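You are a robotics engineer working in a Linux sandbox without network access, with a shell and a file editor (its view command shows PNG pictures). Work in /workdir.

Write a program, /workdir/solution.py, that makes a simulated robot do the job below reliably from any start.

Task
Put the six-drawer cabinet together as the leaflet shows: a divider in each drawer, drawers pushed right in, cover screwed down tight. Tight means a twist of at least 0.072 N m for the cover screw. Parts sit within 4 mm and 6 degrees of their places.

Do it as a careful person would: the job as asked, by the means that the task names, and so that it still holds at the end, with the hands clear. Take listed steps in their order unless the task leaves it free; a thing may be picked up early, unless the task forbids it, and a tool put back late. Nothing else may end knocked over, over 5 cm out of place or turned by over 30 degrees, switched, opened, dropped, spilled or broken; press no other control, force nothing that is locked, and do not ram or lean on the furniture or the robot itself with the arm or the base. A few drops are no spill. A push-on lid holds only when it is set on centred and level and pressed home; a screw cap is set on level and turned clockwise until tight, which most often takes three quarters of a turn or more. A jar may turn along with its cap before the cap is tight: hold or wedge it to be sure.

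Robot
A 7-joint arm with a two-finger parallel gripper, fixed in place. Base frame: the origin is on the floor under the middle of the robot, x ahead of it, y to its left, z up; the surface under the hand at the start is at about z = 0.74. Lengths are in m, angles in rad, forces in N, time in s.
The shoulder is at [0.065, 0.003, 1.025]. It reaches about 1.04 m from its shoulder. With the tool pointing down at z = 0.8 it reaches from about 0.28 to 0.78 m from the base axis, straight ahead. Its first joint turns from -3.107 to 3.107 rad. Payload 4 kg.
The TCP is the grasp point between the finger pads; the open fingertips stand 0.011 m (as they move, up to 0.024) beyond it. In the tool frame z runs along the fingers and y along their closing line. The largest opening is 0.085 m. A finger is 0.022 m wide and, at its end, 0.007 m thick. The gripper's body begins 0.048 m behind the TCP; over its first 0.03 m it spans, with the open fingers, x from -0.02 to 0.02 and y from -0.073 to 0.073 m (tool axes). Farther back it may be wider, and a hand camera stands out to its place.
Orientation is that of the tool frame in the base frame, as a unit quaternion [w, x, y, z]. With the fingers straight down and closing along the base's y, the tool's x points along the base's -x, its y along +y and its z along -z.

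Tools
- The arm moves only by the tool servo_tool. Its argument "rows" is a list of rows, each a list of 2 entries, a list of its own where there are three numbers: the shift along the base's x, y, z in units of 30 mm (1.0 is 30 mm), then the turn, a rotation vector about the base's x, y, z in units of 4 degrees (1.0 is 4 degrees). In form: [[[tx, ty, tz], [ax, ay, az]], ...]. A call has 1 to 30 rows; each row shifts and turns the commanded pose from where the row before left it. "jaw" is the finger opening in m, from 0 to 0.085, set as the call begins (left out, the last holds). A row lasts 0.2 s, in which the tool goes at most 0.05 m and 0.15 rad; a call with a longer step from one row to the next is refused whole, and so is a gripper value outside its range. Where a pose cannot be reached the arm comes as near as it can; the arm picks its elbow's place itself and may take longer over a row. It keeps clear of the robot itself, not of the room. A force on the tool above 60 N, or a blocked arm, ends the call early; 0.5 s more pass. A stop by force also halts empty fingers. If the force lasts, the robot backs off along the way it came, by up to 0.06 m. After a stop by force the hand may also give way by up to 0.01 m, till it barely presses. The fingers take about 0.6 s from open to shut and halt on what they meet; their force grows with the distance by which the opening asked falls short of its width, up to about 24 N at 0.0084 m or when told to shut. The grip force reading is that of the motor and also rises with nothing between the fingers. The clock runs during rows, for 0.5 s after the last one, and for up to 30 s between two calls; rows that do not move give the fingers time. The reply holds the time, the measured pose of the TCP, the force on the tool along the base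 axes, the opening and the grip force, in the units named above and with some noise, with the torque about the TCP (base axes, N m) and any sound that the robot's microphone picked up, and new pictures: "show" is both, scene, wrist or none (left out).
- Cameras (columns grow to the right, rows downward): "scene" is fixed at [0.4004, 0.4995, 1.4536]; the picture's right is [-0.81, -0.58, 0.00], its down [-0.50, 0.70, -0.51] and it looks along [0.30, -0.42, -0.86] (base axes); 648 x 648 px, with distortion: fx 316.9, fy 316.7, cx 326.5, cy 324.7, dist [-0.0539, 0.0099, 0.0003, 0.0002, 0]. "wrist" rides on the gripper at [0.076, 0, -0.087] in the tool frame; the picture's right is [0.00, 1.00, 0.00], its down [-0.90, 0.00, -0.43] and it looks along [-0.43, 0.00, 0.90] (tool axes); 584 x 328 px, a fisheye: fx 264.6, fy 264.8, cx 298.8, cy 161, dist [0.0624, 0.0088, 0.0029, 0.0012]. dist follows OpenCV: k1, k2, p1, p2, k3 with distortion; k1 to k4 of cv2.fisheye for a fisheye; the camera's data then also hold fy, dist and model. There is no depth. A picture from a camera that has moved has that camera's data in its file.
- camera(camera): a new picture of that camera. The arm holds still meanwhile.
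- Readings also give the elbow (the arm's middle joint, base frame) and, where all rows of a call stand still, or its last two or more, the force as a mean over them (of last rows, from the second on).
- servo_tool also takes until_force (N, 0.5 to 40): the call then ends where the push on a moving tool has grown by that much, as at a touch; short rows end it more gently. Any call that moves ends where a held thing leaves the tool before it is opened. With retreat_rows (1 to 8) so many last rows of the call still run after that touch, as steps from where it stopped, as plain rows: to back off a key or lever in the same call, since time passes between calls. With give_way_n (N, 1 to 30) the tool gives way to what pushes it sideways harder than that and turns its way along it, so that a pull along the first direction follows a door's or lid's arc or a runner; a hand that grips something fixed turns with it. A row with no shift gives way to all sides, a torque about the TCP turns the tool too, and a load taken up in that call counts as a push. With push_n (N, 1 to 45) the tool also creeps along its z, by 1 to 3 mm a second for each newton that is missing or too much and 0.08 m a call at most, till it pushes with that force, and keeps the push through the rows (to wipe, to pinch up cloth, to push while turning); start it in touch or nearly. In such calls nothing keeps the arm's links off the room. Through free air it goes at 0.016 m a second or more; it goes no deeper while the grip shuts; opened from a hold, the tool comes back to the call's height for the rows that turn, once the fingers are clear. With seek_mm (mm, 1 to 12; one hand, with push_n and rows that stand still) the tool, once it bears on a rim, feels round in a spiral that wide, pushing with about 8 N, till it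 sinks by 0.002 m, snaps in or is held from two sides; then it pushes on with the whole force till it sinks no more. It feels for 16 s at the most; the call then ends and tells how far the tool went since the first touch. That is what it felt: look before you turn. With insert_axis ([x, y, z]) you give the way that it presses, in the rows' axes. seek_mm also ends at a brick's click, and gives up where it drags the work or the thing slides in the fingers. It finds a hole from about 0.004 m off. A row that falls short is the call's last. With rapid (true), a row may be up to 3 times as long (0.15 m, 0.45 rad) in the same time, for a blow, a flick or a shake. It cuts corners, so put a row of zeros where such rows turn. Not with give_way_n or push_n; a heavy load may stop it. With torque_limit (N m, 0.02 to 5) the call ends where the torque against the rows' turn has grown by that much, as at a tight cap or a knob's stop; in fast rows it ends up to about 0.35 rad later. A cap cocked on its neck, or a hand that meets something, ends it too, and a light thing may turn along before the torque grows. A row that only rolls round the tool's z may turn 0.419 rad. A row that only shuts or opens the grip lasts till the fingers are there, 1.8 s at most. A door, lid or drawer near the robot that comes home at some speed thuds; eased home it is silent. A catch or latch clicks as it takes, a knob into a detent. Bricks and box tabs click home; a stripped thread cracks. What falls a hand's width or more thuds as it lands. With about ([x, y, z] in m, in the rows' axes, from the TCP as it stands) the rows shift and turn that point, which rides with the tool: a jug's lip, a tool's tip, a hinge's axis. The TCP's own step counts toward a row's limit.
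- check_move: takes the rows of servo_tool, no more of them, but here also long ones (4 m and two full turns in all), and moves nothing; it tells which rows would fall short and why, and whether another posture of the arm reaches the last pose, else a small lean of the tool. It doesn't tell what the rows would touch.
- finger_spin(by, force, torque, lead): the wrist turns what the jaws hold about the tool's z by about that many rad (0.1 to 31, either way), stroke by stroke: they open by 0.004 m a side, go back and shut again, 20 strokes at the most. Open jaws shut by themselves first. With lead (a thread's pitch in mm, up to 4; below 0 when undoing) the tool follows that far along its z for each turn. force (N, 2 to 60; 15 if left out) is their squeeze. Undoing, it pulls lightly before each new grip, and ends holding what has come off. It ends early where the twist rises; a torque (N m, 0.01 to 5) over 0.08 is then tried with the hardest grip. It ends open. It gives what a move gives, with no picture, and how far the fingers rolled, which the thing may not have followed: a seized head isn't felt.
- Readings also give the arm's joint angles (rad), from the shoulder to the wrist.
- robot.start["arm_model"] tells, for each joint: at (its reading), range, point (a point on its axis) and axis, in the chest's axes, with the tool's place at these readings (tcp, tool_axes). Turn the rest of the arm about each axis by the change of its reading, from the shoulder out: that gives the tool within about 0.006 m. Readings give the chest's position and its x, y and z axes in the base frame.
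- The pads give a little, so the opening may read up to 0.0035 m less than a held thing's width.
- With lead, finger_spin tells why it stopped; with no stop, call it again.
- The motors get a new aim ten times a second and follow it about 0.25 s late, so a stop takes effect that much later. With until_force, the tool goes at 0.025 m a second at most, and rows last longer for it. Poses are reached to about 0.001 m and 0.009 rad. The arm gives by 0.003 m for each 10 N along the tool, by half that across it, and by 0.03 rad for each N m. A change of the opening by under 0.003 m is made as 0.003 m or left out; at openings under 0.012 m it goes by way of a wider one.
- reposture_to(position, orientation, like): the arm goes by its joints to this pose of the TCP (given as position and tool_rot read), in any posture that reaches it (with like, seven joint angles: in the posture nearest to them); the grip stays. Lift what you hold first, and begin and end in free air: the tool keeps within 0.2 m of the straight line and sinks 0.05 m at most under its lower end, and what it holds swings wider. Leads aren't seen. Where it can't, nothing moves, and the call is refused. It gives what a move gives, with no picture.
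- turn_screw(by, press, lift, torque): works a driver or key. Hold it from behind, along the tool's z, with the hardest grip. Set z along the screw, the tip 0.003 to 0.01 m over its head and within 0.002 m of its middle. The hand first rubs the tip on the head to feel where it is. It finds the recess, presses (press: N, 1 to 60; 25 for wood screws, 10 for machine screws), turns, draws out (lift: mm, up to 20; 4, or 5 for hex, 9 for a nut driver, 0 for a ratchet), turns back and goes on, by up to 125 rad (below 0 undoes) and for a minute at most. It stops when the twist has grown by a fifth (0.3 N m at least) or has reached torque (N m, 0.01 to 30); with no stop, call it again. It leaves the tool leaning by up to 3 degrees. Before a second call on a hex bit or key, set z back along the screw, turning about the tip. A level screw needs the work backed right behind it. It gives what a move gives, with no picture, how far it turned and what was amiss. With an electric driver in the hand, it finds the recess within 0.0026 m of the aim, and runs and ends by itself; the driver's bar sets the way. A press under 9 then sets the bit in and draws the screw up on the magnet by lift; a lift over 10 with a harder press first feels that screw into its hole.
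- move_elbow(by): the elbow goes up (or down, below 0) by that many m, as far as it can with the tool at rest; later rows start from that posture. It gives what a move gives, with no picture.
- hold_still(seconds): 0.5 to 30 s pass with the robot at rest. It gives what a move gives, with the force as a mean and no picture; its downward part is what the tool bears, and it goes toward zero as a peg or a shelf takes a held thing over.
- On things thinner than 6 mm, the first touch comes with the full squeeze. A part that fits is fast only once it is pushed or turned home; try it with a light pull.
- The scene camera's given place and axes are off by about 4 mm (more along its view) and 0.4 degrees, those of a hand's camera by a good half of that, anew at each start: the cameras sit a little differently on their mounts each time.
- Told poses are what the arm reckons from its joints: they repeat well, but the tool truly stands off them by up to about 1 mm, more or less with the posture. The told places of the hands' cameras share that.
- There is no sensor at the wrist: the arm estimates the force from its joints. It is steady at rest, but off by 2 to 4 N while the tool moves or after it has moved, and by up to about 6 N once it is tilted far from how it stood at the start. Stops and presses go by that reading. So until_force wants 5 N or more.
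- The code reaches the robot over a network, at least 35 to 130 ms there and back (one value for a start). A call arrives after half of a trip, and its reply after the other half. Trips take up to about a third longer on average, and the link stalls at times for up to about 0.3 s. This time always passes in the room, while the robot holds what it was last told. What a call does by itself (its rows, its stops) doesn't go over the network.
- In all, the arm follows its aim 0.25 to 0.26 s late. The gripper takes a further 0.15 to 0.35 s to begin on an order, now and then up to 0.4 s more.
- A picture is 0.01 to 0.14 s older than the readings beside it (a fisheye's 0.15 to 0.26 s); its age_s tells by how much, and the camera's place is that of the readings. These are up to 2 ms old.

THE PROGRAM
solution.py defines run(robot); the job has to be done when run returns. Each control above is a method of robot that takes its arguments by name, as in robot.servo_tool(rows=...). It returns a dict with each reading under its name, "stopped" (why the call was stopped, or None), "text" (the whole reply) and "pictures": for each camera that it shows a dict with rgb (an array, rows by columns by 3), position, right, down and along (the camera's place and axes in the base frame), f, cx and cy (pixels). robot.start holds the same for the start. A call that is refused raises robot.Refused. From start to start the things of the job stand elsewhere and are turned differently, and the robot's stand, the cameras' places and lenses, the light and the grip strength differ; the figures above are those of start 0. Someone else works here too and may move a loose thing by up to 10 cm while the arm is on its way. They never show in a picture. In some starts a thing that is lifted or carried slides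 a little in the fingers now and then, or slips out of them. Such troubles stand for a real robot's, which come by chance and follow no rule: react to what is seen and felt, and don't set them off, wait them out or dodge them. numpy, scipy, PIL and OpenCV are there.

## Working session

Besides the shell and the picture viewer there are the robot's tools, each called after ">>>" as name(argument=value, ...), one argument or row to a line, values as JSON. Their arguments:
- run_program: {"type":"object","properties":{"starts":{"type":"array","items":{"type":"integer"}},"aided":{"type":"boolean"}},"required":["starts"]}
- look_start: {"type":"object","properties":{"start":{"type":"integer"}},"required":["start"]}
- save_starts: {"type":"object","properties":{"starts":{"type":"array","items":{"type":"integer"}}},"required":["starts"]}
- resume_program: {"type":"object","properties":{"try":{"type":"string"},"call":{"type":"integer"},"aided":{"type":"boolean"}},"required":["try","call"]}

Start 0 reads:
time: 0.0
position: [0.4563, -0.0597, 1.083]
tool_rot: [0.0, 0.0, 1.0, 0.001]
force: [0.0, 0.0, 0.0]
torque: [0.0, 0.0, 0.0]
width: 0.0851
grasp_force: 0.1
joint angles: [2.08, -0.764, 1.365, 1.524, 0.757, 1.747, 2.517]
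elbow: [0.2089, -0.2451, 1.3332]
chest position: [0.0, -0.0001, 1.0249]
chest axes: [[1.0, -0.0004, 0.0], [0.0004, 1.0, 0.0], [0.0, 0.0, 1.0]]
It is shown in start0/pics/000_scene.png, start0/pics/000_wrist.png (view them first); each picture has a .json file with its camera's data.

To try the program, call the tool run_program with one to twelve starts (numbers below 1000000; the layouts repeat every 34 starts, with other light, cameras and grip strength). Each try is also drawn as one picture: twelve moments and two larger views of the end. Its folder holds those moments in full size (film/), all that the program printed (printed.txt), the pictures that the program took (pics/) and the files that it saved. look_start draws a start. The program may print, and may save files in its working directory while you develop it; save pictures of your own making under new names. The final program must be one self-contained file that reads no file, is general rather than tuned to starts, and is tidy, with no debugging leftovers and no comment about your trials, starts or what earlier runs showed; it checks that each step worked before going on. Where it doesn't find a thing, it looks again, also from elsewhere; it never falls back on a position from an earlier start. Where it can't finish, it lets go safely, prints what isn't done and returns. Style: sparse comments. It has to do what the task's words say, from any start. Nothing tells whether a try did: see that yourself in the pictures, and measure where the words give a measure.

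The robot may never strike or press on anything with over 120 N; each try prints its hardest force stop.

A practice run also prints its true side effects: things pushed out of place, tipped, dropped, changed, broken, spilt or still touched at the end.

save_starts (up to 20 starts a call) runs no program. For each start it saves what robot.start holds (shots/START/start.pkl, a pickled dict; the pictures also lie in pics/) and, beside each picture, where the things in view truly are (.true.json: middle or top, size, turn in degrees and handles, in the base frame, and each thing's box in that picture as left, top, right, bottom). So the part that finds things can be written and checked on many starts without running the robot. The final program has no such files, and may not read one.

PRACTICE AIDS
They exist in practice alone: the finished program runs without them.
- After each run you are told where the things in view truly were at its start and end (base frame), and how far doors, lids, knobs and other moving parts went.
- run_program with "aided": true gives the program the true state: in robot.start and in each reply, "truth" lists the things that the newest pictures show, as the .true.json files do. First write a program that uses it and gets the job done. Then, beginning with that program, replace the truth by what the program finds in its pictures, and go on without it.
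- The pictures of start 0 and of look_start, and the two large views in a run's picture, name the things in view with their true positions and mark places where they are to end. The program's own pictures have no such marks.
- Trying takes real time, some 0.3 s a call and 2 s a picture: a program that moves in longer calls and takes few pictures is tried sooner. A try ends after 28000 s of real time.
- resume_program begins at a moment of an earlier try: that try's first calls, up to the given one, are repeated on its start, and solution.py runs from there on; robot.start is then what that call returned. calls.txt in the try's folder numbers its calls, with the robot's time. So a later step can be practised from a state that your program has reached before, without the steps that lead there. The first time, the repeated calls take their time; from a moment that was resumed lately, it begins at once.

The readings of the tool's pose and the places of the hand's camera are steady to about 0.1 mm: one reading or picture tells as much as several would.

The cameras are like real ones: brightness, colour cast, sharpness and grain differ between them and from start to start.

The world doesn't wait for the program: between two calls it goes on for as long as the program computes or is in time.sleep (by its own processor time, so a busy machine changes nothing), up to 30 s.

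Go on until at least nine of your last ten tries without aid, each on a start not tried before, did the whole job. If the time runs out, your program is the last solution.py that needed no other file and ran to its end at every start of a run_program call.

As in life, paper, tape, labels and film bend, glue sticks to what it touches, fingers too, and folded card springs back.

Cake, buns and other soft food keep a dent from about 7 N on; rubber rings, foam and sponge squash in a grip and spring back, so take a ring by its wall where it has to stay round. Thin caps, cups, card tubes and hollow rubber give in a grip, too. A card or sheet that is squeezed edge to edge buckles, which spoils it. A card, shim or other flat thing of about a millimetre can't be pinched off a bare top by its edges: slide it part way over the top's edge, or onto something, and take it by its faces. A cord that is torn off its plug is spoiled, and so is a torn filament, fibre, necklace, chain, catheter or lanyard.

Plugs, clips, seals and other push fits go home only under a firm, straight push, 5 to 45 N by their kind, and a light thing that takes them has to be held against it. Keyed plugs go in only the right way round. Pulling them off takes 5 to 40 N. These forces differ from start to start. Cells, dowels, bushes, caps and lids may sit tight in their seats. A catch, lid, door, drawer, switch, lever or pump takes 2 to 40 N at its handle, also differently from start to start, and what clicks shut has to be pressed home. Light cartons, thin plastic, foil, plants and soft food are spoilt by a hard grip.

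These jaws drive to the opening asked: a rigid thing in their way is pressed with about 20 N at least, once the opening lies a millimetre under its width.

```bash
cd /workdir; ls -laR . | head -50; cat start0/pics/*.json; nproc; free -g; python3 -c "import cv2, numpy, scipy; print(cv2.__version__, numpy.__version__, scipy.__version__)"; python3 --version; pip list 2>/dev/null
```

```text
.:
total 16
drwxr-xr-x  4 agent agent 4096 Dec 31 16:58 .
drwxr-xr-x 22 root  root  4096 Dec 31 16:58 ..
drwxr-xr-x  2 agent agent 4096 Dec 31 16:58 pics
drwxr-xr-x  3 agent agent 4096 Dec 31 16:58 start0

./pics:
total 8
drwxr-xr-x 2 agent agent 4096 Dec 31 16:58 .
drwxr-xr-x 4 agent agent 4096 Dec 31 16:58 ..

./start0:
total 12
drwxr-xr-x 3 agent agent 4096 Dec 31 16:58 .
drwxr-xr-x 4 agent agent 4096 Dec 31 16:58 ..
drwxr-xr-x 2 agent agent 4096 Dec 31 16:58 pics

./start0/pics:
total 904
drwxr-xr-x 2 agent agent   4096 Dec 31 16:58 .
drwxr-xr-x 3 agent agent   4096 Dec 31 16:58 ..
-rw-r--r-- 1 agent agent    277 Jan  1  1970 000_scene.json
-rw-r--r-- 1 agent agent 589309 Jan  1  1970 000_scene.png
-rw-r--r-- 1 agent agent    270 Jan  1  1970 000_wrist.json
-rw-r--r-- 1 agent agent 317681 Jan  1  1970 000_wrist.png
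{"position": [0.4004, 0.4995, 1.4536], "right": [-0.8122, -0.5834, 0.0], "down": [-0.5002, 0.6964, -0.5147], "along": [0.3003, -0.4181, -0.8574], "f": 316.9, "cx": 326.5, "cy": 324.7, "fy": 316.7, "dist": [-0.0539, 0.0099, 0.0003, 0.0002, 0], "model": "radial", "age_s": 0.134}{"position": [0.3812, -0.06, 1.1697], "right": [-0.0012, 1.0, 0.0034], "down": [0.9032, -0.0004, 0.4291], "along": [0.4291, 0.0036, -0.9032], "f": 264.6, "cx": 298.8, "cy": 161.0, "fy": 264.8, "dist": [0.0624, 0.0088, 0.0029, 0.0012], "model": "fisheye", "age_s": 0.162}2
               total        used        free      shared  buff/cache   available
Mem:               3           0           3           0           0           3
Swap:              0           0           0
4.12.0 2.3.5 1.16.1
Python 3.13.15
```

View /workdir/start0/pics/000_scene.png

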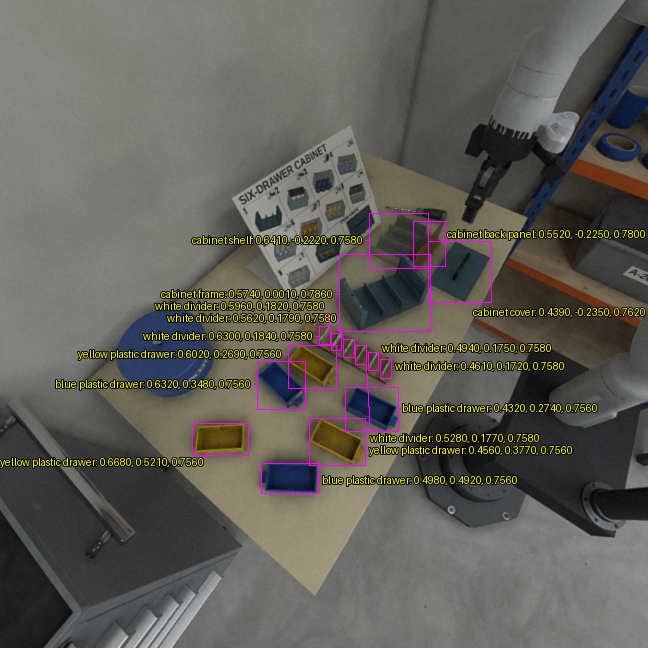

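View /workdir/start0/pics/000_wrist.png

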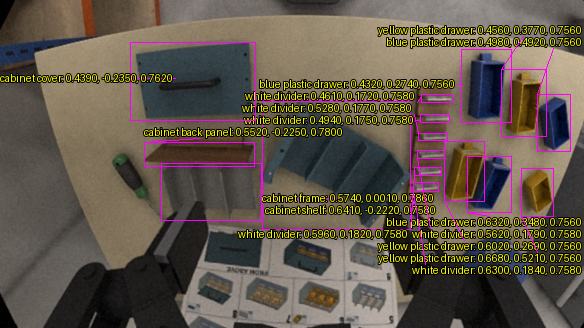

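>>> save_starts(
  starts=[0,1,2,3,4,5,6,7,8,9,10,11,12,13,14,15,16,17,18,19],
)

```text
shots/0: start.pkl, pics/000_scene.true.json, pics/000_wrist.true.json
shots/1: start.pkl, pics/000_scene.true.json, pics/000_wrist.true.json
shots/2: start.pkl, pics/000_scene.true.json, pics/000_wrist.true.json
shots/3: start.pkl, pics/000_scene.true.json, pics/000_wrist.true.json
shots/4: start.pkl, pics/000_scene.true.json, pics/000_wrist.true.json
shots/5: start.pkl, pics/000_scene.true.json, pics/000_wrist.true.json
shots/6: start.pkl, pics/000_scene.true.json, pics/000_wrist.true.json
shots/7: start.pkl, pics/000_scene.true.json, pics/000_wrist.true.json
shots/8: start.pkl, pics/000_scene.true.json, pics/000_wrist.true.json
shots/9: start.pkl, pics/000_scene.true.json, pics/000_wrist.true.json
shots/10: start.pkl, pics/000_scene.true.json, pics/000_wrist.true.json
shots/11: start.pkl, pics/000_scene.true.json, pics/000_wrist.true.json
shots/12: start.pkl, pics/000_scene.true.json, pics/000_wrist.true.json
shots/13: start.pkl, pics/000_scene.true.json, pics/000_wrist.true.json
shots/14: start.pkl, pics/000_scene.true.json, pics/000_wrist.true.json
shots/15: start.pkl, pics/000_scene.true.json, pics/000_wrist.true.json
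shots/16: start.pkl, pics/000_scene.true.json, pics/000_wrist.true.json
shots/17: start.pkl, pics/000_scene.true.json, pics/000_wrist.true.json
shots/18: start.pkl, pics/000_scene.true.json, pics/000_wrist.true.json
shots/19: start.pkl, pics/000_scene.true.json, pics/000_wrist.true.json
```

>>> look_start(
  start=1,
)

```text
time: 0.0
position: [0.4476, -0.3072, 1.0375]
tool_rot: [0.0, -0.001, 1.0, 0.001]
force: [0.0, 0.0, 0.0]
torque: [0.0, 0.0, 0.0]
width: 0.0851
grasp_force: 0.1
joint angles: [-0.438, 0.466, 0.387, 1.304, -0.175, 1.407, -2.321]
elbow: [0.2301, -0.0862, 1.4001]
chest position: [0.0001, -0.0001, 1.0248]
chest axes: [[1.0, -0.0004, 0.0], [0.0004, 1.0, 0.0], [0.0, 0.0, 1.0]]
pictures: runs/002_start1/pics/000_scene.png, runs/002_start1/pics/000_wrist.png
```

```bash
cd /workdir; ls -R shots/0 runs; cat shots/0/pics/000_scene.true.json; echo; cat shots/0/pics/000_wrist.true.json; python3 -c "
import pickle
d=pickle.load(open('shots/0/start.pkl','rb'))
for k,v in d.items():
    if k=='pictures':
        for c,p in v.items():
            print(c,{a:(b if a!='rgb' else b.shape) for a,b in p.items()})
    else: print(k,repr(v))
"
```

```text
runs:
002_start1

runs/002_start1:
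pics

runs/002_start1/pics:
000_scene.json
000_scene.png
000_wrist.json
000_wrist.png

shots/0:
pics
start.pkl

shots/0/pics:
000_scene.json
000_scene.png
000_scene.true.json
000_wrist.json
000_wrist.png
000_wrist.true.json
{"time_s": 0.0, "things": [{"name": "cabinet frame", "centre": [0.574, 0.001, 0.786], "size": [0.2, 0.116, 0.092], "yaw": -119.0, "tilt": 0, "foot_top_z": [0.74, 0.832], "box": [339, 254, 430, 331]}, {"name": "cabinet back panel", "centre": [0.552, -0.225, 0.78], "size": [0.174, 0.004, 0.071], "yaw": -92.0, "tilt": 0, "foot_top_z": [0.745, 0.816], "box": [413, 221, 445, 266]}, {"name": "cabinet shelf", "centre": [0.641, -0.222, 0.758], "size": [0.174, 0.102, 0.037], "yaw": -89.0, "tilt": 0, "foot_top_z": [0.74, 0.777], "box": [369, 213, 428, 268]}, {"name": "blue plastic drawer", "centre": [0.432, 0.274, 0.756], "size": [0.052, 0.113, 0.032], "yaw": -82.0, "tilt": 0, "foot_top_z": [0.74, 0.772], "box": [345, 387, 398, 431]}, {"name": "white divider", "centre": [0.461, 0.172, 0.758], "size": [0.045, 0.003, 0.027], "yaw": -86.0, "tilt": 0, "foot_top_z": [0.745, 0.772], "box": [380, 359, 391, 378]}, {"name": "blue plastic drawer", "centre": [0.498, 0.492, 0.756], "size": [0.052, 0.113, 0.032], "yaw": 124.0, "tilt": 0, "foot_top_z": [0.74, 0.772], "box": [261, 463, 318, 493]}, {"name": "white divider", "centre": [0.494, 0.175, 0.758], "size": [0.045, 0.003, 0.027], "yaw": -86.0, "tilt": 0, "foot_top_z": [0.745, 0.772], "box": [368, 352, 378, 370]}, {"name": "blue plastic drawer", "centre": [0.632, 0.348, 0.756], "size": [0.052, 0.113, 0.032], "yaw": -98.0, "tilt": 0, "foot_top_z": [0.74, 0.772], "box": [257, 361, 305, 409]}, {"name": "white divider", "centre": [0.528, 0.177, 0.758], "size": [0.045, 0.003, 0.027], "yaw": -86.0, "tilt": 0, "foot_top_z": [0.745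, 0.772], "box": [355, 345, 366, 364]}, {"name": "yellow plastic drawer", "centre": [0.456, 0.377, 0.756], "size": [0.052, 0.113, 0.032], "yaw": -81.0, "tilt": 0, "foot_top_z": [0.74, 0.772], "box": [309, 418, 365, 465]}, {"name": "white divider", "centre": [0.562, 0.179, 0.758], "size": [0.045, 0.003, 0.027], "yaw": -86.0, "tilt": 0, "foot_top_z": [0.745, 0.772], "box": [343, 339, 354, 357]}, {"name": "yellow plastic drawer", "centre": [0.602, 0.269, 0.756], "size": [0.052, 0.113, 0.032], "yaw": -88.0, "tilt": 0, "foot_top_z": [0.74, 0.772], "box": [288, 345, 336, 388]}, {"name": "white divider", "centre": [0.596, 0.182, 0.758], "size": [0.045, 0.003, 0.027], "yaw": -86.0, "tilt": 0, "foot_top_z": [0.745, 0.772], "box": [331, 333, 341, 350]}, {"name": "yellow plastic drawer", "centre": [0.668, 0.521, 0.756], "size": [0.052, 0.113, 0.032], "yaw": 130.0, "tilt": 0, "foot_top_z": [0.74, 0.772], "box": [192, 423, 248, 455]}, {"name": "white divider", "centre": [0.63, 0.184, 0.758], "size": [0.045, 0.003, 0.027], "yaw": -86.0, "tilt": 0, "foot_top_z": [0.745, 0.772], "box": [319, 326, 330, 344]}, {"name": "cabinet cover", "centre": [0.439, -0.235, 0.762], "size": [0.2, 0.116, 0.044], "yaw": -90.0, "tilt": 0, "foot_top_z": [0.74, 0.784], "box": [428, 241, 491, 302]}]}
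{"time_s": 0.0, "things": [{"name": "cabinet frame", "centre": [0.574, 0.001, 0.786], "size": [0.2, 0.116, 0.092], "yaw": -119.0, "tilt": 0, "foot_top_z": [0.74, 0.832], "box": [262, 101, 410, 229]}, {"name": "cabinet back panel", "centre": [0.552, -0.225, 0.78], "size": [0.174, 0.004, 0.071], "yaw": -92.0, "tilt": 0, "foot_top_z": [0.745, 0.816], "box": [144, 142, 254, 166]}, {"name": "cabinet shelf", "centre": [0.641, -0.222, 0.758], "size": [0.174, 0.102, 0.037], "yaw": -89.0, "tilt": 0, "foot_top_z": [0.74, 0.777], "box": [161, 163, 261, 220]}, {"name": "blue plastic drawer", "centre": [0.432, 0.274, 0.756], "size": [0.052, 0.113, 0.032], "yaw": -82.0, "tilt": 0, "foot_top_z": [0.74, 0.772], "box": [461, 49, 511, 122]}, {"name": "white divider", "centre": [0.461, 0.172, 0.758], "size": [0.045, 0.003, 0.027], "yaw": -86.0, "tilt": 0, "foot_top_z": [0.745, 0.772], "box": [421, 94, 452, 102]}, {"name": "blue plastic drawer", "centre": [0.498, 0.492, 0.756], "size": [0.052, 0.113, 0.032], "yaw": 124.0, "tilt": 0, "foot_top_z": [0.74, 0.772], "box": [537, 94, 570, 151]}, {"name": "white divider", "centre": [0.494, 0.175, 0.758], "size": [0.045, 0.003, 0.027], "yaw": -86.0, "tilt": 0, "foot_top_z": [0.745, 0.772], "box": [420, 114, 449, 122]}, {"name": "blue plastic drawer", "centre": [0.632, 0.348, 0.756], "size": [0.052, 0.113, 0.032], "yaw": -98.0, "tilt": 0, "foot_top_z": [0.74, 0.772], "box": [467, 156, 511, 212]}, {"name": "white divider", "centre": [0.528, 0.177, 0.758], "size": [0.045, 0.003, 0.027], "yaw": -86.0, "tilt": 0, "foot_top_z": [0.745, 0.772], "box": [418, 133, 447, 140]}, {"name": "yellow plastic drawer", "centre": [0.456, 0.377, 0.756], "size": [0.052, 0.113, 0.032], "yaw": -81.0, "tilt": 0, "foot_top_z": [0.74, 0.772], "box": [501, 69, 546, 136]}, {"name":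 "white divider", "centre": [0.562, 0.179, 0.758], "size": [0.045, 0.003, 0.027], "yaw": -86.0, "tilt": 0, "foot_top_z": [0.745, 0.772], "box": [417, 150, 444, 158]}, {"name": "yellow plastic drawer", "centre": [0.602, 0.269, 0.756], "size": [0.052, 0.113, 0.032], "yaw": -88.0, "tilt": 0, "foot_top_z": [0.74, 0.772], "box": [444, 141, 484, 201]}, {"name": "white divider", "centre": [0.596, 0.182, 0.758], "size": [0.045, 0.003, 0.027], "yaw": -86.0, "tilt": 0, "foot_top_z": [0.745, 0.772], "box": [414, 167, 441, 175]}, {"name": "yellow plastic drawer", "centre": [0.668, 0.521, 0.756], "size": [0.052, 0.113, 0.032], "yaw": 130.0, "tilt": 0, "foot_top_z": [0.74, 0.772], "box": [521, 168, 553, 216]}, {"name": "white divider", "centre": [0.63, 0.184, 0.758], "size": [0.045, 0.003, 0.027], "yaw": -86.0, "tilt": 0, "foot_top_z": [0.745, 0.772], "box": [413, 182, 438, 191]}, {"name": "cabinet cover", "centre": [0.439, -0.235, 0.762], "size": [0.2, 0.116, 0.044], "yaw": -90.0, "tilt": 0, "foot_top_z": [0.74, 0.784], "box": [130, 42, 255, 120]}]}stopped None
text 'time: 0.0\nposition: [0.4563, -0.0597, 1.083]\ntool_rot: [0.0, 0.0, 1.0, 0.001]\nforce: [0.0, 0.0, 0.0]\ntorque: [0.0, 0.0, 0.0]\nwidth: 0.0851\ngrasp_force: 0.1\njoint angles: [2.08, -0.764, 1.365, 1.524, 0.757, 1.747, 2.517]\nelbow: [0.2089, -0.2451, 1.3332]\nchest position: [0.0, -0.0001, 1.0249]\nchest axes: [[1.0, -0.0004, 0.0], [0.0004, 1.0, 0.0], [0.0, 0.0, 1.0]]'
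time 0.0
position [0.4563, -0.0597, 1.083]
tool_rot [0.0, 0.0, 1.0, 0.001]
force [0.0, 0.0, 0.0]
torque [0.0, 0.0, 0.0]
width 0.0851
grasp_force 0.1
joint angles [2.08, -0.764, 1.365, 1.524, 0.757, 1.747, 2.517]
elbow [0.2089, -0.2451, 1.3332]
chest position [0.0, -0.0001, 1.0249]
chest axes [[1.0, -0.0004, 0.0], [0.0004, 1.0, 0.0], [0.0, 0.0, 1.0]]
scene {'position': array([0.4004, 0.4995, 1.4536]), 'right': array([-0.8122, -0.5834,  0.    ]), 'down': array([-0.5002,  0.6964, -0.5147]), 'along': array([ 0.3003, -0.4181, -0.8574]), 'f': 316.9, 'cx': 326.5, 'cy': 324.7, 'fy': 316.7, 'dist': array([-0.0539,  0.0099,  0.0003,  0.0002,  0.    ]), 'model': 'radial', 'age_s': 0.134, 'rgb': (648, 648, 3)}
wrist {'position': array([ 0.3812, -0.06  ,  1.1697]), 'right': array([-0.0012,  1.    ,  0.0034]), 'down': array([ 9.032e-01, -4.000e-04,  4.291e-01]), 'along': array([ 0.4291,  0.0036, -0.9032]), 'f': 264.6, 'cx': 298.8, 'cy': 161.0, 'fy': 264.8, 'dist': array([0.0624, 0.0088, 0.0029, 0.0012]), 'model': 'fisheye', 'age_s': 0.162, 'rgb': (328, 584, 3)}
arm_model {'at': [2.08078, -0.76428, 1.36572, 1.5228, 0.75677, 1.7462, 2.51659], 'range': [[-3.05433, 3.05433], [-2.19911, 2.19911], [-3.05433, 3.05433], [0.03491, 2.53073], [-3.05433, 3.05433], [-2.04204, 2.04204], [-3.05433, 3.05433]], 'point': [[0.06, 0.0, -0.1284], [0.0647, 0.0026, 0.0], [0.1413, -0.1213, 0.1519], [0.2091, -0.2451, 0.308], [0.3721, -0.1216, 0.3489], [0.4565, -0.0604, 0.3675], [0.4563, -0.0599, 0.2001]], 'axis': [[0.0, 0.0, 1.0], [-0.8728, -0.4881, 0.0], [-0.3378, 0.604, -0.7218], [-0.5227, 0.5174, 0.6776], [-0.798, -0.5766, -0.1754], [-0.586, 0.8103, 0.0022], [0.0006, -0.0023, 1.0]], 'slides': [False, False, False, False, False, False, False], 'tcp': [0.4562, -0.0596, 0.058], 'tool_axes': [[-1.0, -0.0011, 0.0006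], [-0.0011, 1.0, 0.0023], [-0.0006, 0.0023, -1.0]]}
```

View /workdir/runs/002_start1/pics/000_scene.png

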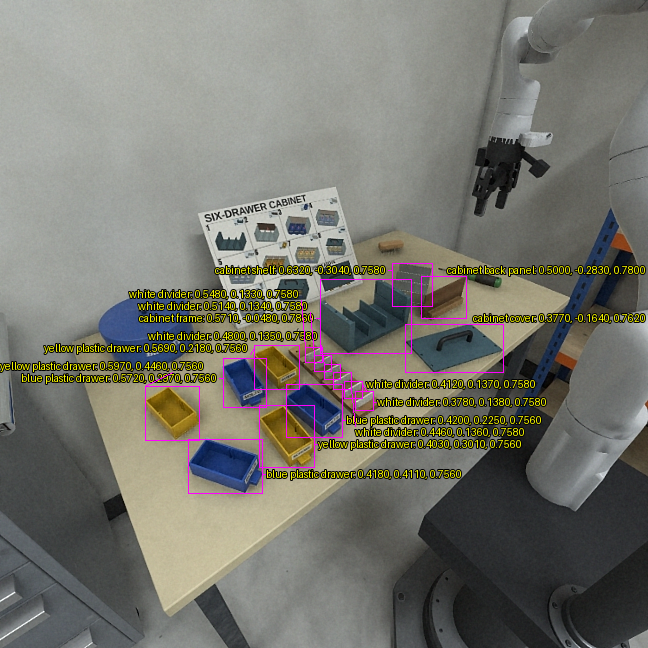

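>>> save_starts(
  starts=[20,21,22,23,24,25,26,27,28,29,30,31,32,33],
)

```text
shots/20: start.pkl, pics/000_scene.true.json, pics/000_wrist.true.json
shots/21: start.pkl, pics/000_scene.true.json, pics/000_wrist.true.json
shots/22: start.pkl, pics/000_scene.true.json, pics/000_wrist.true.json
shots/23: start.pkl, pics/000_scene.true.json, pics/000_wrist.true.json
shots/24: start.pkl, pics/000_scene.true.json, pics/000_wrist.true.json
shots/25: start.pkl, pics/000_scene.true.json, pics/000_wrist.true.json
shots/26: start.pkl, pics/000_scene.true.json, pics/000_wrist.true.json
shots/27: start.pkl, pics/000_scene.true.json, pics/000_wrist.true.json
shots/28: start.pkl, pics/000_scene.true.json, pics/000_wrist.true.json
shots/29: start.pkl, pics/000_scene.true.json, pics/000_wrist.true.json
shots/30: start.pkl, pics/000_scene.true.json, pics/000_wrist.true.json
shots/31: start.pkl, pics/000_scene.true.json, pics/000_wrist.true.json
shots/32: start.pkl, pics/000_scene.true.json, pics/000_wrist.true.json
shots/33: start.pkl, pics/000_scene.true.json, pics/000_wrist.true.json
```

```bash
cd /workdir; mkdir -p dev v; cat > dev/mont.py <<'E'
import pickle,cv2,numpy as np
for cam,cols,n in (('scene',3,9),('wrist',3,18)):
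    for b in range(0,34,n):
        ims=[]
        for s in range(b,b+n):
            if s<34:
                d=pickle.load(open(f'shots/{s}/start.pkl','rb')); im=d['pictures'][cam]['rgb'][:,:,::-1].copy()
                cv2.putText(im,str(s),(5,25),0,0.8,(0,0,255),2)
                if cam=='scene': im=cv2.resize(im,(648,648))
            else: im=np.zeros_like(ims[0])
            ims.append(im)
        cv2.imwrite(f'v/m_{cam}_{b}.png',np.vstack([np.hstack(ims[i:i+cols]) for i in range(0,n,cols)]))
import json
for s in range(34):
    d=pickle.load(open(f'shots/{s}/start.pkl','rb'))
    p=d['pictures']['scene'];w=d['pictures']['wrist']
    print(s,d['position'],d['joint angles'],p['position'],p['rgb'].shape,p['f'],w['rgb'].shape,w['f'],w['model'])
E
python3 dev/mont.py
```

```text
0 [0.4563, -0.0597, 1.083] [2.08, -0.764, 1.365, 1.524, 0.757, 1.747, 2.517] [0.4004 0.4995 1.4536] (648, 648, 3) 316.9 (328, 584, 3) 264.6 fisheye
1 [0.4476, -0.3072, 1.0375] [-0.438, 0.466, 0.387, 1.304, -0.175, 1.407, -2.321] [0.0508 0.4994 1.2938] (648, 648, 3) 355.2 (328, 584, 3) 264.6 fisheye
2 [0.4353, 0.1486, 1.0154] [-0.164, 0.344, -0.733, 1.639, 0.241, 1.25, 2.524] [0.0507 0.4994 1.2937] (648, 648, 3) 356.8 (328, 584, 3) 264.6 fisheye
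3 [0.4636, 0.2838, 1.05] [0.44, 0.466, -0.284, 1.258, 0.127, 1.433, 2.429] [0.2208 0.6492 1.294 ] (648, 648, 3) 301.8 (328, 584, 3) 264.6 fisheye
4 [0.4014, 0.1812, 1.0591] [-0.028, 0.251, -0.658, 1.583, 0.155, 1.363, 2.494] [ 0.0505 -0.4991  1.4539] (648, 648, 3) 330.7 (328, 584, 3) 264.6 fisheye
5 [0.3663, 0.2695, 1.0811] [0.578, 0.241, -0.183, 1.473, 0.044, 1.433, 2.379] [0.4    0.6495 1.4535] (648, 648, 3) 291.4 (328, 584, 3) 264.6 fisheye
6 [0.4543, 0.074, 1.0811] [-0.583, 0.412, -1.145, 1.477, 0.375, 1.491, 2.583] [ 0.4005 -0.4994  1.4536] (648, 648, 3) 349.6 (328, 584, 3) 264.6 fisheye
7 [0.4794, 0.2545, 1.0516] [0.295, 0.478, -0.419, 1.257, 0.188, 1.449, 2.447] [ 0.4005 -0.4993  1.2937] (648, 648, 3) 273.6 (328, 584, 3) 264.6 fisheye
8 [0.5327, 0.0253, 1.0277] [-0.576, 0.674, -1.185, 1.372, 0.62, 1.496, 2.571] [0.0507 0.6493 1.4539] (648, 648, 3) 306.6 (328, 584, 3) 264.6 fisheye
9 [0.4827, 0.2487, 1.0009] [0.295, 0.499, -0.382, 1.382, 0.187, 1.295, 2.457] [0.0507 0.6494 1.2938] (648, 648, 3) 308.6 (328, 584, 3) 264.6 fisheye
10 [0.4573, -0.051, 1.0759] [2.098, -0.764, 1.375, 1.545, 0.759, 1.724, 2.489] [0.0508 0.4994 1.4539] (648, 648, 3) 272.1 (328, 584, 3) 264.6 fisheye
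11 [0.4636, -0.0146, 1.0426] [2.176, -0.745, 1.47, 1.623, 0.742, 1.6, 2.424] [0.3998 0.6494 1.4535] (648, 648, 3) 281.3 (328, 584, 3) 264.6 fisheye
12 [0.4597, 0.0074, 1.0411] [-0.824, 0.812, -1.7, 1.581, 0.808, 1.658, 2.297] [0.2207 0.4994 1.2937] (648, 648, 3) 332.2 (328, 584, 3) 264.6 fisheye
13 [0.2559, 0.382, 1.0845] [1.101, 0.281, 0.01, 1.401, -0.003, 1.459, 2.051] [0.4001 0.6493 1.2936] (648, 648, 3) 297.0 (328, 584, 3) 264.6 fisheye
14 [0.4814, 0.0304, 1.0946] [-0.696, 0.579, -1.377, 1.368, 0.569, 1.634, 2.539] [ 0.2204 -0.4994  1.4536] (648, 648, 3) 276.1 (328, 584, 3) 264.6 fisheye
15 [0.4645, 0.147, 1.0603] [-0.237, 0.417, -0.883, 1.443, 0.321, 1.429, 2.492] [0.0506 0.6493 1.4538] (648, 648, 3) 365.3 (328, 584, 3) 264.6 fisheye
16 [0.3919, 0.1663, 1.0323] [-0.129, 0.244, -0.738, 1.693, 0.171, 1.271, 2.496] [0.2207 0.6495 1.2938] (648, 648, 3) 277.9 (328, 584, 3) 264.6 fisheye
17 [0.3447, 0.3042, 1.0954] [0.784, 0.25, -0.042, 1.41, 0.009, 1.482, 2.314] [ 0.4004 -0.4991  1.4537] (648, 648, 3) 269.9 (328, 584, 3) 264.6 fisheye
18 [0.4763, 0.2602, 1.0626] [0.363, 0.463, -0.328, 1.23, 0.145, 1.473, 2.47] [ 0.0507 -0.4992  1.2939] (648, 648, 3) 284.0 (328, 584, 3) 264.6 fisheye
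19 [0.4847, 0.1245, 1.0087] [-0.262, 0.478, -0.838, 1.527, 0.361, 1.299, 2.525] [0.0508 0.4994 1.2938] (648, 648, 3) 278.6 (328, 584, 3) 264.6 fisheye
20 [0.5429, -0.0337, 1.0128] [0.389, 0.503, 0.749, 1.415, -0.344, 1.353, -2.77] [0.4004 0.4995 1.4535] (648, 648, 3) 337.8 (328, 584, 3) 264.6 fisheye
21 [0.4752, -0.2641, 1.0382] [-0.23, 0.475, 0.559, 1.318, -0.248, 1.415, -2.365] [0.4003 0.6492 1.2937] (648, 648, 3) 237.9 (328, 584, 3) 264.6 fisheye
22 [0.4504, 0.0752, 1.0383] [-0.543, 0.4, -1.044, 1.595, 0.349, 1.351, 2.597] [ 0.0506 -0.4995  1.4536] (648, 648, 3) 296.3 (328, 584, 3) 264.6 fisheye
23 [0.4477, -0.1051, 1.036] [0.234, 0.264, 0.651, 1.632, -0.164, 1.3, -2.697] [0.4002 0.4993 1.2935] (648, 648, 3) 237.9 (328, 584, 3) 264.6 fisheye
24 [0.2074, 0.4103, 1.0685] [1.197, 0.304, -0.035, 1.421, 0.01, 1.417, 1.908] [0.3999 0.4996 1.4535] (648, 648, 3) 286.9 (328, 584, 3) 264.6 fisheye
25 [0.4253, -0.1744, 1.0682] [-0.061, 0.237, 0.503, 1.538, -0.115, 1.396, -2.571] [0.2207 0.6495 1.4537] (648, 648, 3) 321.3 (328, 584, 3) 264.6 fisheye
26 [0.4366, 0.2222, 1.0769] [0.257, 0.332, -0.396, 1.384, 0.127, 1.45, 2.492] [0.2206 0.4996 1.2936] (648, 648, 3) 247.4 (328, 584, 3) 264.6 fisheye
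27 [0.4747, 0.1239, 1.0049] [-0.298, 0.475, -0.888, 1.567, 0.377, 1.283, 2.496] [0.0507 0.4994 1.2938] (648, 648, 3) 287.4 (328, 584, 3) 264.6 fisheye
28 [0.3699, 0.2738, 1.016] [0.59, 0.288, -0.175, 1.621, 0.052, 1.236, 2.367] [ 0.4004 -0.4992  1.2939] (648, 648, 3) 291.0 (328, 584, 3) 264.6 fisheye
29 [0.494, 0.0139, 1.0292] [-0.675, 0.564, -1.168, 1.504, 0.52, 1.415, 2.627] [0.0509 0.4995 1.2938] (648, 648, 3) 335.3 (328, 584, 3) 264.6 fisheye
30 [0.4188, 0.163, 1.0872] [-0.166, 0.281, -0.791, 1.485, 0.199, 1.459, 2.513] [0.2205 0.6495 1.4537] (648, 648, 3) 341.6 (328, 584, 3) 264.6 fisheye
31 [0.4372, -0.1327, 1.0955] [0.148, 0.225, 0.637, 1.478, -0.134, 1.482, -2.653] [0.2205 0.6494 1.4537] (648, 648, 3) 364.5 (328, 584, 3) 264.6 fisheye
32 [0.4549, 0.2965, 1.0593] [0.574, 0.452, -0.113, 1.234, 0.049, 1.459, 2.461] [0.0508 0.4995 1.2938] (648, 648, 3) 311.2 (328, 584, 3) 264.6 fisheye
33 [0.4523, 0.0815, 1.0685] [-0.567, 0.422, -1.147, 1.51, 0.386, 1.457, 2.55] [0.2207 0.6494 1.2938] (648, 648, 3) 319.1 (328, 584, 3) 264.6 fisheye
```

View /workdir/v/m_scene_0.png

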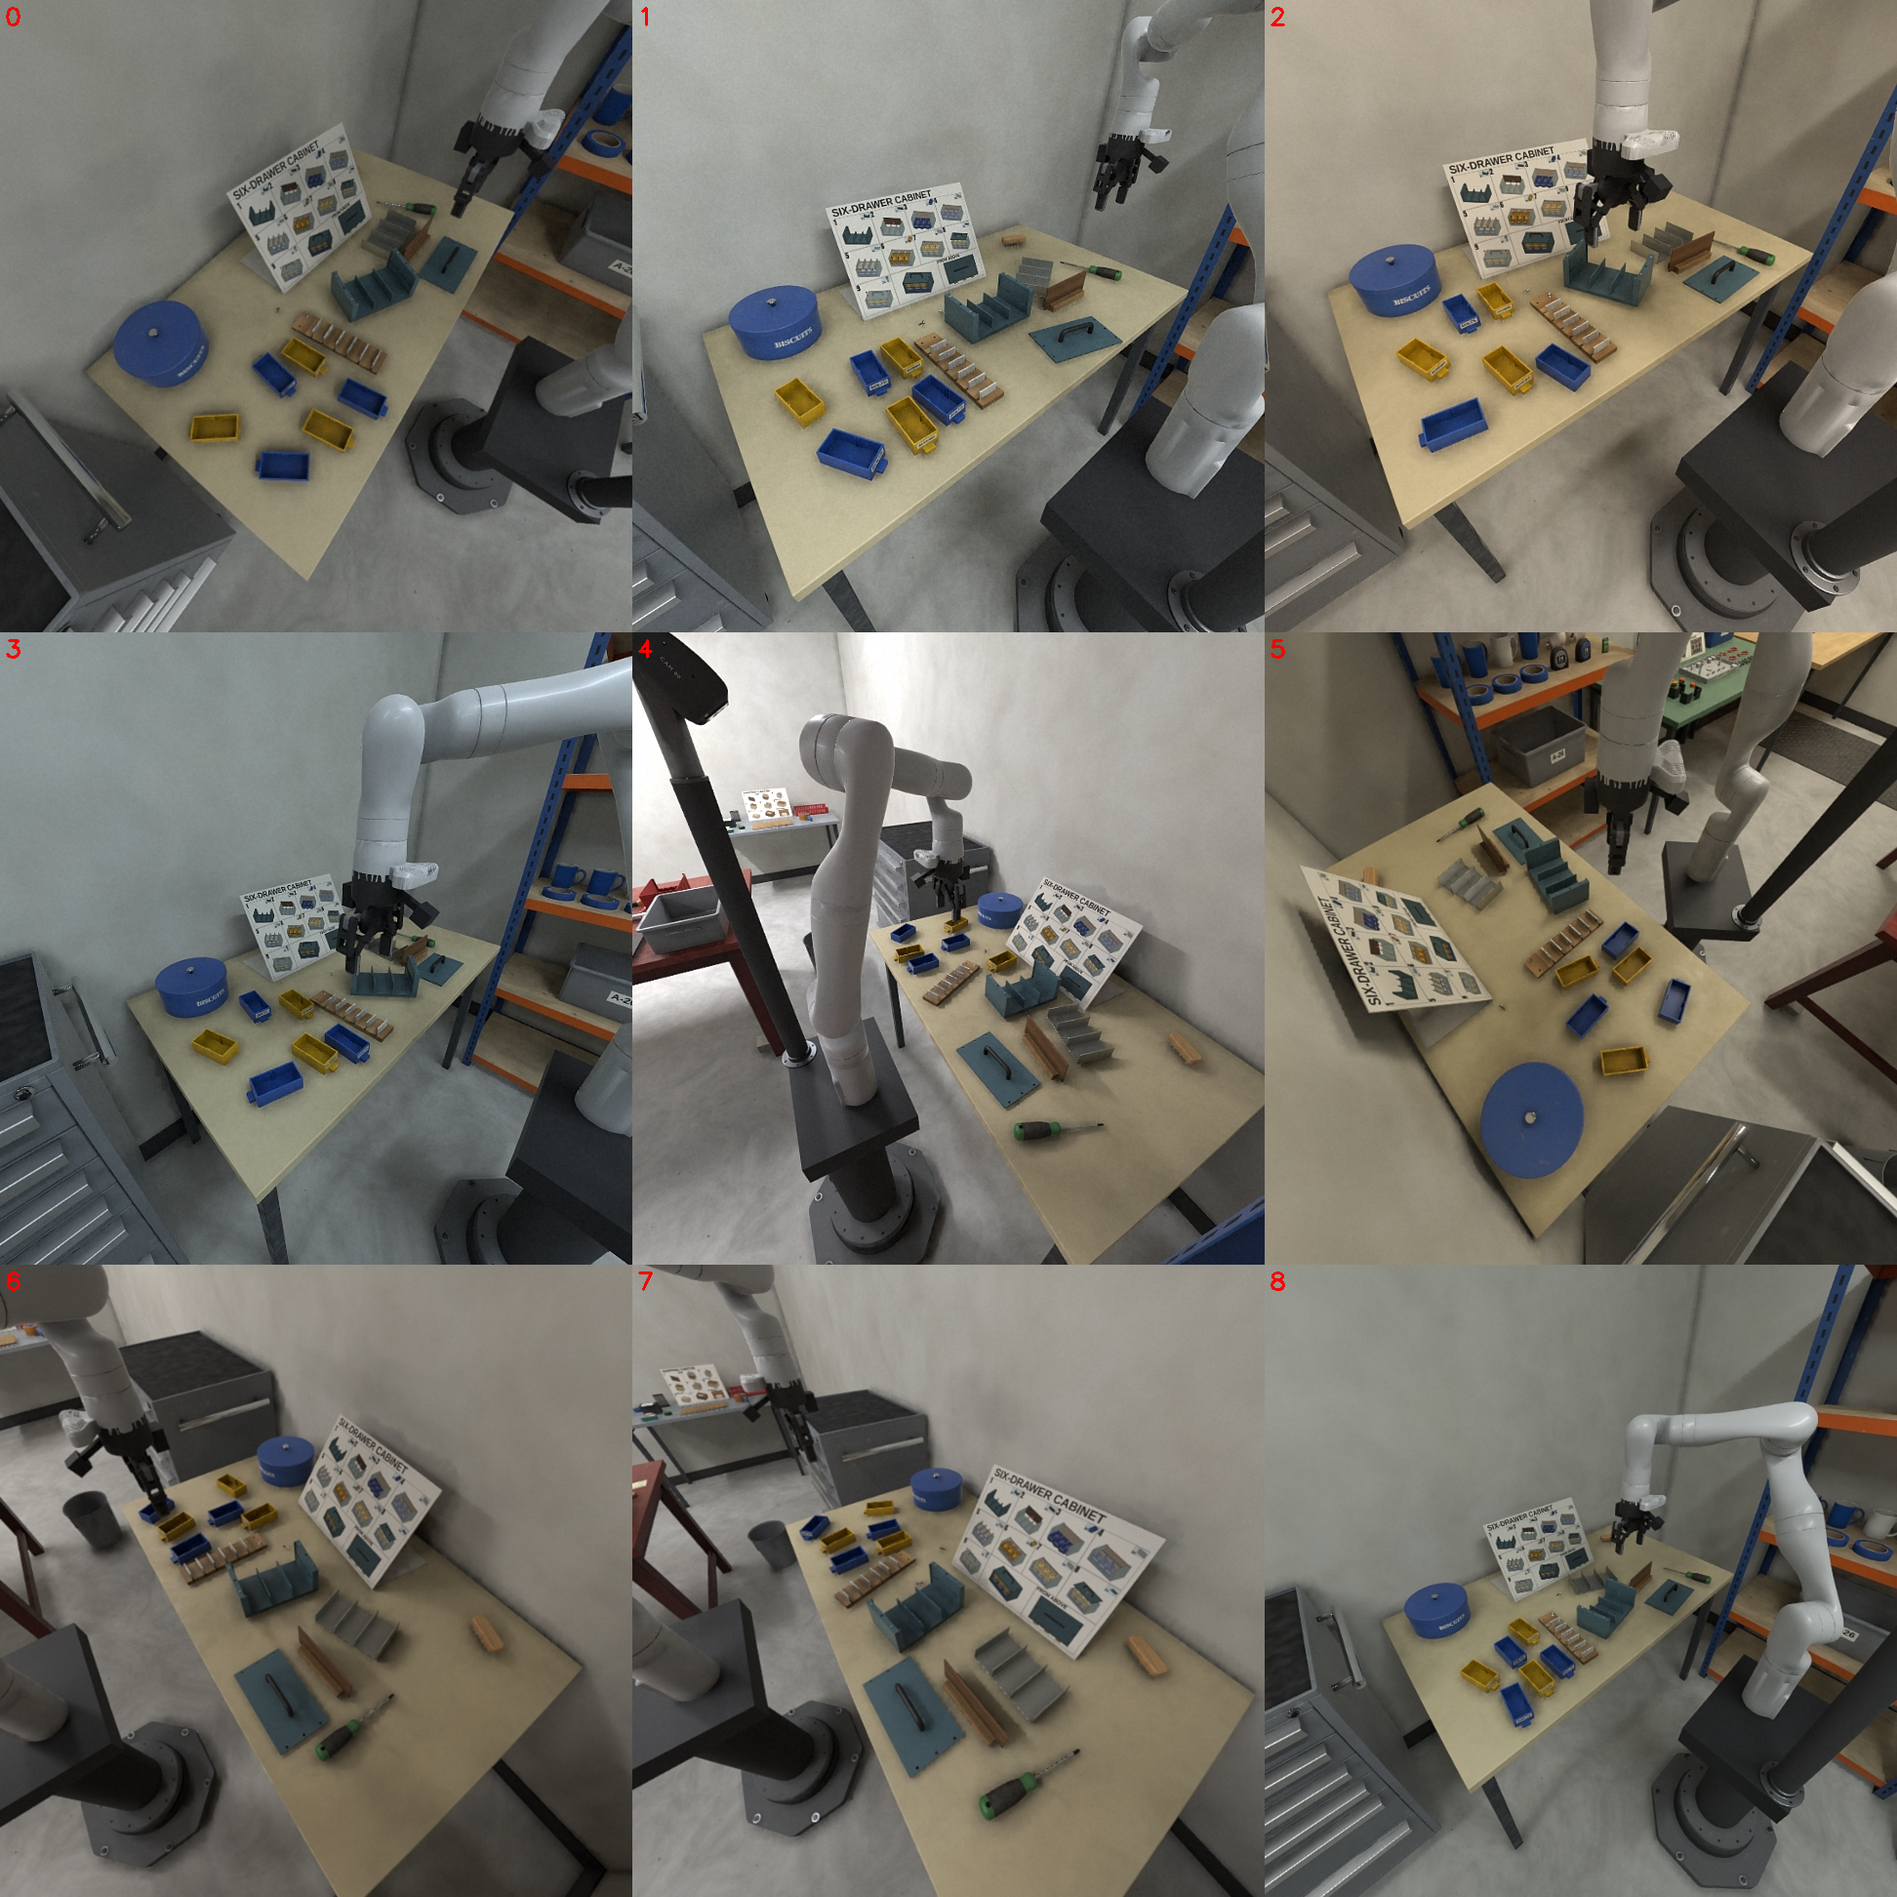

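```bash
cd /workdir; cat > dev/tab.py <<'E'
import json
for s in range(34):
    T={}
    for c in ('scene','wrist'):
        for t in json.load(open(f'shots/{s}/pics/000_{c}.true.json'))['things']:
            T[(t['name'],tuple(t['centre']))]=t
    names=set(k[0] for k in T)
    out=[]
    for n,sh in (('cabinet frame','F'),('cabinet back panel','B'),('cabinet shelf','S'),('cabinet cover','C'),('blue plastic drawer','b'),('yellow plastic drawer','y')):
        for k,t in T.items():
            if k[0]==n: out.append(f"{sh}({t['centre'][0]*1000:.0f},{t['centre'][1]*1000:.0f},{t['yaw']:.0f})")
    dv=[t for k,t in T.items() if k[0]=='white divider']
    out.append(f"d({dv[0]['centre'][0]*1000:.0f},{dv[0]['centre'][1]*1000:.0f},{dv[0]['yaw']:.0f})x{len(dv)}")
    extra=names-{'cabinet frame','cabinet back panel','cabinet shelf','cabinet cover','blue plastic drawer','yellow plastic drawer','white divider'}
    print(s,' '.join(out),[ (k[0],t['centre'],t['size'],t['yaw'],t['tilt']) for k,t in T.items() if k[0] in extra], set(t['foot_top_z'][0] for t in T.values()), len(set(tuple(t['size']) for t in T.values())))
E
python3 dev/tab.py
```

```text
0 F(574,1,-119) B(552,-225,-92) S(641,-222,-89) C(439,-235,-90) b(432,274,-82) b(498,492,124) b(632,348,-98) y(456,377,-81) y(602,269,-88) y(668,521,130) d(461,172,-86)x6 [] {0.74, 0.745} 6
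1 F(571,-48,87) B(500,-283,-92) S(632,-304,-58) C(377,-164,-107) b(420,225,-84) b(418,411,-57) b(572,297,-96) y(403,301,-92) y(569,218,-90) y(597,446,100) d(378,138,-92)x6 [] {0.74, 0.745} 6
2 F(597,9,-152) B(536,-246,-91) S(646,-247,-85) C(432,-259,-86) b(438,269,105) b(441,497,170) b(704,366,-91) y(487,358,-82) y(697,280,-92) y(617,483,-70) d(425,173,-88)x6 [] {0.74, 0.745} 6
3 F(633,-50,-139) B(647,-285,-90) S(780,-269,-5) C(551,-284,-89) b(538,228,-89) b(576,427,164) b(816,307,-98) y(571,305,-84) y(738,216,-93) y(765,465,108) d(511,125,-87)x6 [] {0.74, 0.745} 6
4 F(607,76,-2) B(518,-134,-96) S(654,-126,-104) C(393,-103,-84) b(391,374,-88) b(414,613,118) b(561,442,-87) y(370,458,-95) y(651,251,-83) y(632,569,-72) d(355,199,-65)x6 [] {0.74, 0.745} 6
5 F(517,82,-58) B(736,-24,-52) S(783,105,-31) C(662,-103,-50) b(316,272,-39) b(182,434,-21) b(395,485,-39) y(285,347,-44) y(428,374,-60) y(305,587,-80) d(402,207,-43)x6 [] {0.74, 0.745} 6
6 F(632,12,-10) B(601,-246,-87) S(733,-202,-72) C(487,-245,-91) b(500,267,-84) b(491,503,115) b(652,348,-91) y(501,383,-77) y(731,273,-88) y(736,477,-167) d(466,186,-90)x6 [] {0.74, 0.745} 6
7 F(557,-120,9) B(529,-376,-87) S(655,-374,-88) C(429,-309,-88) b(470,171,-87) b(428,407,-46) b(622,256,-99) y(471,287,-79) y(619,168,-90) y(666,395,-115) d(419,37,-75)x6 [] {0.74, 0.745} 6
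8 F(572,62,103) B(613,-172,-80) S(752,-39,69) C(487,-202,-82) b(517,321,-89) b(478,487,-101) b(640,405,-89) y(509,401,-90) y(686,326,-84) y(621,513,-73) d(486,236,-93)x6 [] {0.74, 0.745} 6
9 F(586,78,-26) B(608,-224,-80) S(780,-186,-100) C(476,-144,-89) b(485,326,-93) b(501,571,-156) b(654,405,-76) y(472,430,-105) y(692,316,-93) y(709,558,-35) d(486,229,-90)x6 [] {0.74, 0.745} 6
10 F(455,31,9) B(620,-253,-79) S(683,-20,178) C(428,-168,-88) b(488,257,-87) b(473,468,-10) b(685,371,-79) y(526,340,-90) y(619,268,-90) y(642,490,95) d(414,153,-83)x6 [] {0.74, 0.745} 6
11 F(621,-31,-10) B(547,-213,-86) S(672,-234,-72) C(419,-193,101) b(452,275,-88) b(435,466,-87) b(614,355,-86) y(425,385,-99) y(712,259,-103) y(673,500,-170) d(385,151,-82)x6 [] {0.74, 0.745} 6
12 F(515,11,126) B(554,-224,-92) S(686,-222,-5) C(442,-239,-88) b(442,275,-91) b(458,460,-110) b(635,354,-90) y(464,366,-84) y(623,281,-91) y(691,450,-74) d(393,191,-93)x6 [] {0.74, 0.745} 6
13 F(453,70,-168) B(490,-155,-95) S(617,-124,108) C(382,-195,-87) b(435,313,-80) b(467,575,-63) b(598,395,-89) y(431,459,-83) y(587,313,-86) y(644,505,-125) d(395,217,-96)x6 [] {0.74, 0.745} 6
14 F(554,-102,-29) B(603,-355,-104) S(756,-329,-169) C(480,-330,-95) b(503,174,-90) b(499,361,-157) b(703,253,70) y(521,254,-90) y(668,168,-90) y(705,391,124) d(487,93,-99)x6 [] {0.74, 0.745} 6
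15 F(543,24,4) B(545,-249,-95) S(670,-173,115) C(425,-192,83) b(471,281,-91) b(510,494,-171) b(687,356,-85) y(419,361,-103) y(601,267,-89) y(697,459,-104) d(460,161,-83)x6 [] {0.74, 0.745} 6
16 F(559,103,56) B(635,-127,-95) S(788,-185,0) C(448,-145,-87) b(459,368,-90) b(447,542,-105) b(654,480,-99) y(515,446,-88) y(682,391,-95) y(642,602,-163) d(457,278,-86)x6 [] {0.74, 0.745} 6
17 F(693,12,-131) B(606,-223,-69) S(786,-258,-76) C(476,-63,85) b(498,268,-94) b(527,466,143) b(655,339,-86) y(499,349,-86) y(648,264,-94) y(728,462,68) d(470,183,-89)x6 [] {0.74, 0.745} 6
18 F(552,-68,150) B(597,-335,-90) S(705,-292,-106) C(485,-321,-99) b(481,170,-93) b(490,372,-70) b(665,238,-86) y(478,247,-88) y(672,161,-89) y(642,337,-67) d(480,78,-90)x6 [] {0.74, 0.745} 6
19 F(573,78,175) B(587,-168,-92) S(711,-118,-71) C(472,-208,-90) b(472,298,-91) b(546,522,123) b(751,409,-97) y(515,396,-109) y(705,330,-89) y(711,530,16) d(438,199,-85)x6 [] {0.74, 0.745} 6
20 F(671,-32,-83) B(562,-306,-87) S(686,-296,-105) C(436,-303,-99) b(421,223,-83) b(493,433,-121) b(633,303,-89) y(499,324,-105) y(704,215,-89) y(668,420,125) d(415,133,-90)x6 [] {0.74, 0.745} 6
21 F(684,55,-115) B(599,-185,-94) S(739,-198,-113) C(483,-194,-99) b(473,318,-92) b(506,558,-158) b(679,429,-88) y(465,429,-86) y(740,288,-61) y(715,559,-104) d(429,223,-92)x6 [] {0.74, 0.745} 6
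22 F(740,-74,8) B(591,-315,-107) S(803,-272,-109) C(545,-78,89) b(562,219,-86) b(552,408,-123) b(690,297,-96) y(559,301,-90) y(719,218,-90) y(691,445,-13) d(537,105,-80)x6 [] {0.74, 0.745} 6
23 F(442,-24,90) B(527,-256,-94) S(634,-231,79) C(373,-251,74) b(421,251,-102) b(404,440,-113) b(603,353,-78) y(417,340,-85) y(580,247,-114) y(594,469,-93) d(336,141,-88)x6 [] {0.74, 0.745} 6
24 F(465,111,9) B(549,-166,-116) S(704,-120,85) C(383,-133,-92) b(407,347,-87) b(402,588,106) b(645,441,-84) y(421,453,-122) y(561,351,-98) y(651,561,-166) d(353,238,-82)x6 [] {0.74, 0.745} 6
25 F(487,81,-162) B(547,-179,-89) S(643,-199,-90) C(428,-191,-98) b(466,319,-86) b(482,524,-88) b(661,407,-105) y(468,417,-78) y(623,325,-90) y(646,513,93) d(394,238,-89)x6 [] {0.74, 0.745} 6
26 F(529,65,87) B(496,-214,-91) S(613,-207,-105) C(381,-164,-82) b(421,321,-94) b(416,568,10) b(589,391,-90) y(394,430,-94) y(569,318,-90) y(544,504,-73) d(369,223,-86)x6 [] {0.74, 0.745} 6
27 F(506,16,30) B(479,-243,-91) S(616,-262,-100) C(375,-227,-86) b(420,281,-91) b(455,473,123) b(588,343,93) y(369,368,-80) y(580,268,-89) y(602,498,138) d(387,191,-96)x6 [] {0.74, 0.745} 6
28 F(515,94,-1) B(514,-115,-96) S(636,-118,106) C(381,-128,93) b(427,311,-78) b(477,537,143) b(581,415,-89) y(406,406,-81) y(662,269,-85) y(669,532,-155) d(345,212,-90)x6 [] {0.74, 0.745} 6
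29 F(580,2,-63) B(547,-270,-82) S(665,-236,-99) C(441,-241,-92) b(464,270,-87) b(561,536,88) b(612,358,-93) y(474,411,-63) y(622,279,-83) y(666,460,94) d(416,189,-93)x6 [] {0.74, 0.745} 6
30 F(459,104,165) B(555,-83,-97) S(690,74,171) C(432,-149,-86) b(455,344,-89) b(479,604,-116) b(643,450,-94) y(430,424,-95) y(682,366,-82) y(707,552,-128) d(398,232,-86)x6 [] {0.74, 0.745} 6
31 F(722,24,-85) B(599,-175,-90) S(715,-193,-102) C(493,-204,-96) b(497,297,-86) b(488,520,11) b(744,398,-96) y(530,392,-108) y(637,303,-90) y(766,534,-145) d(528,178,-82)x6 [] {0.74, 0.745} 6
32 F(413,55,-173) B(508,-255,-89) S(601,-189,-89) C(384,-157,-78) b(424,278,-85) b(412,460,-107) b(587,348,-88) y(437,359,-93) y(560,267,-91) y(643,509,-61) d(359,174,-85)x6 [] {0.74, 0.745} 6
33 F(504,-44,1) B(619,-230,-84) S(745,-21,70) C(497,-245,-87) b(481,259,-96) b(556,508,-27) b(648,339,-92) y(507,374,-86) y(620,258,-83) y(724,453,-149) d(484,146,-87)x6 [] {0.74, 0.745} 6
```

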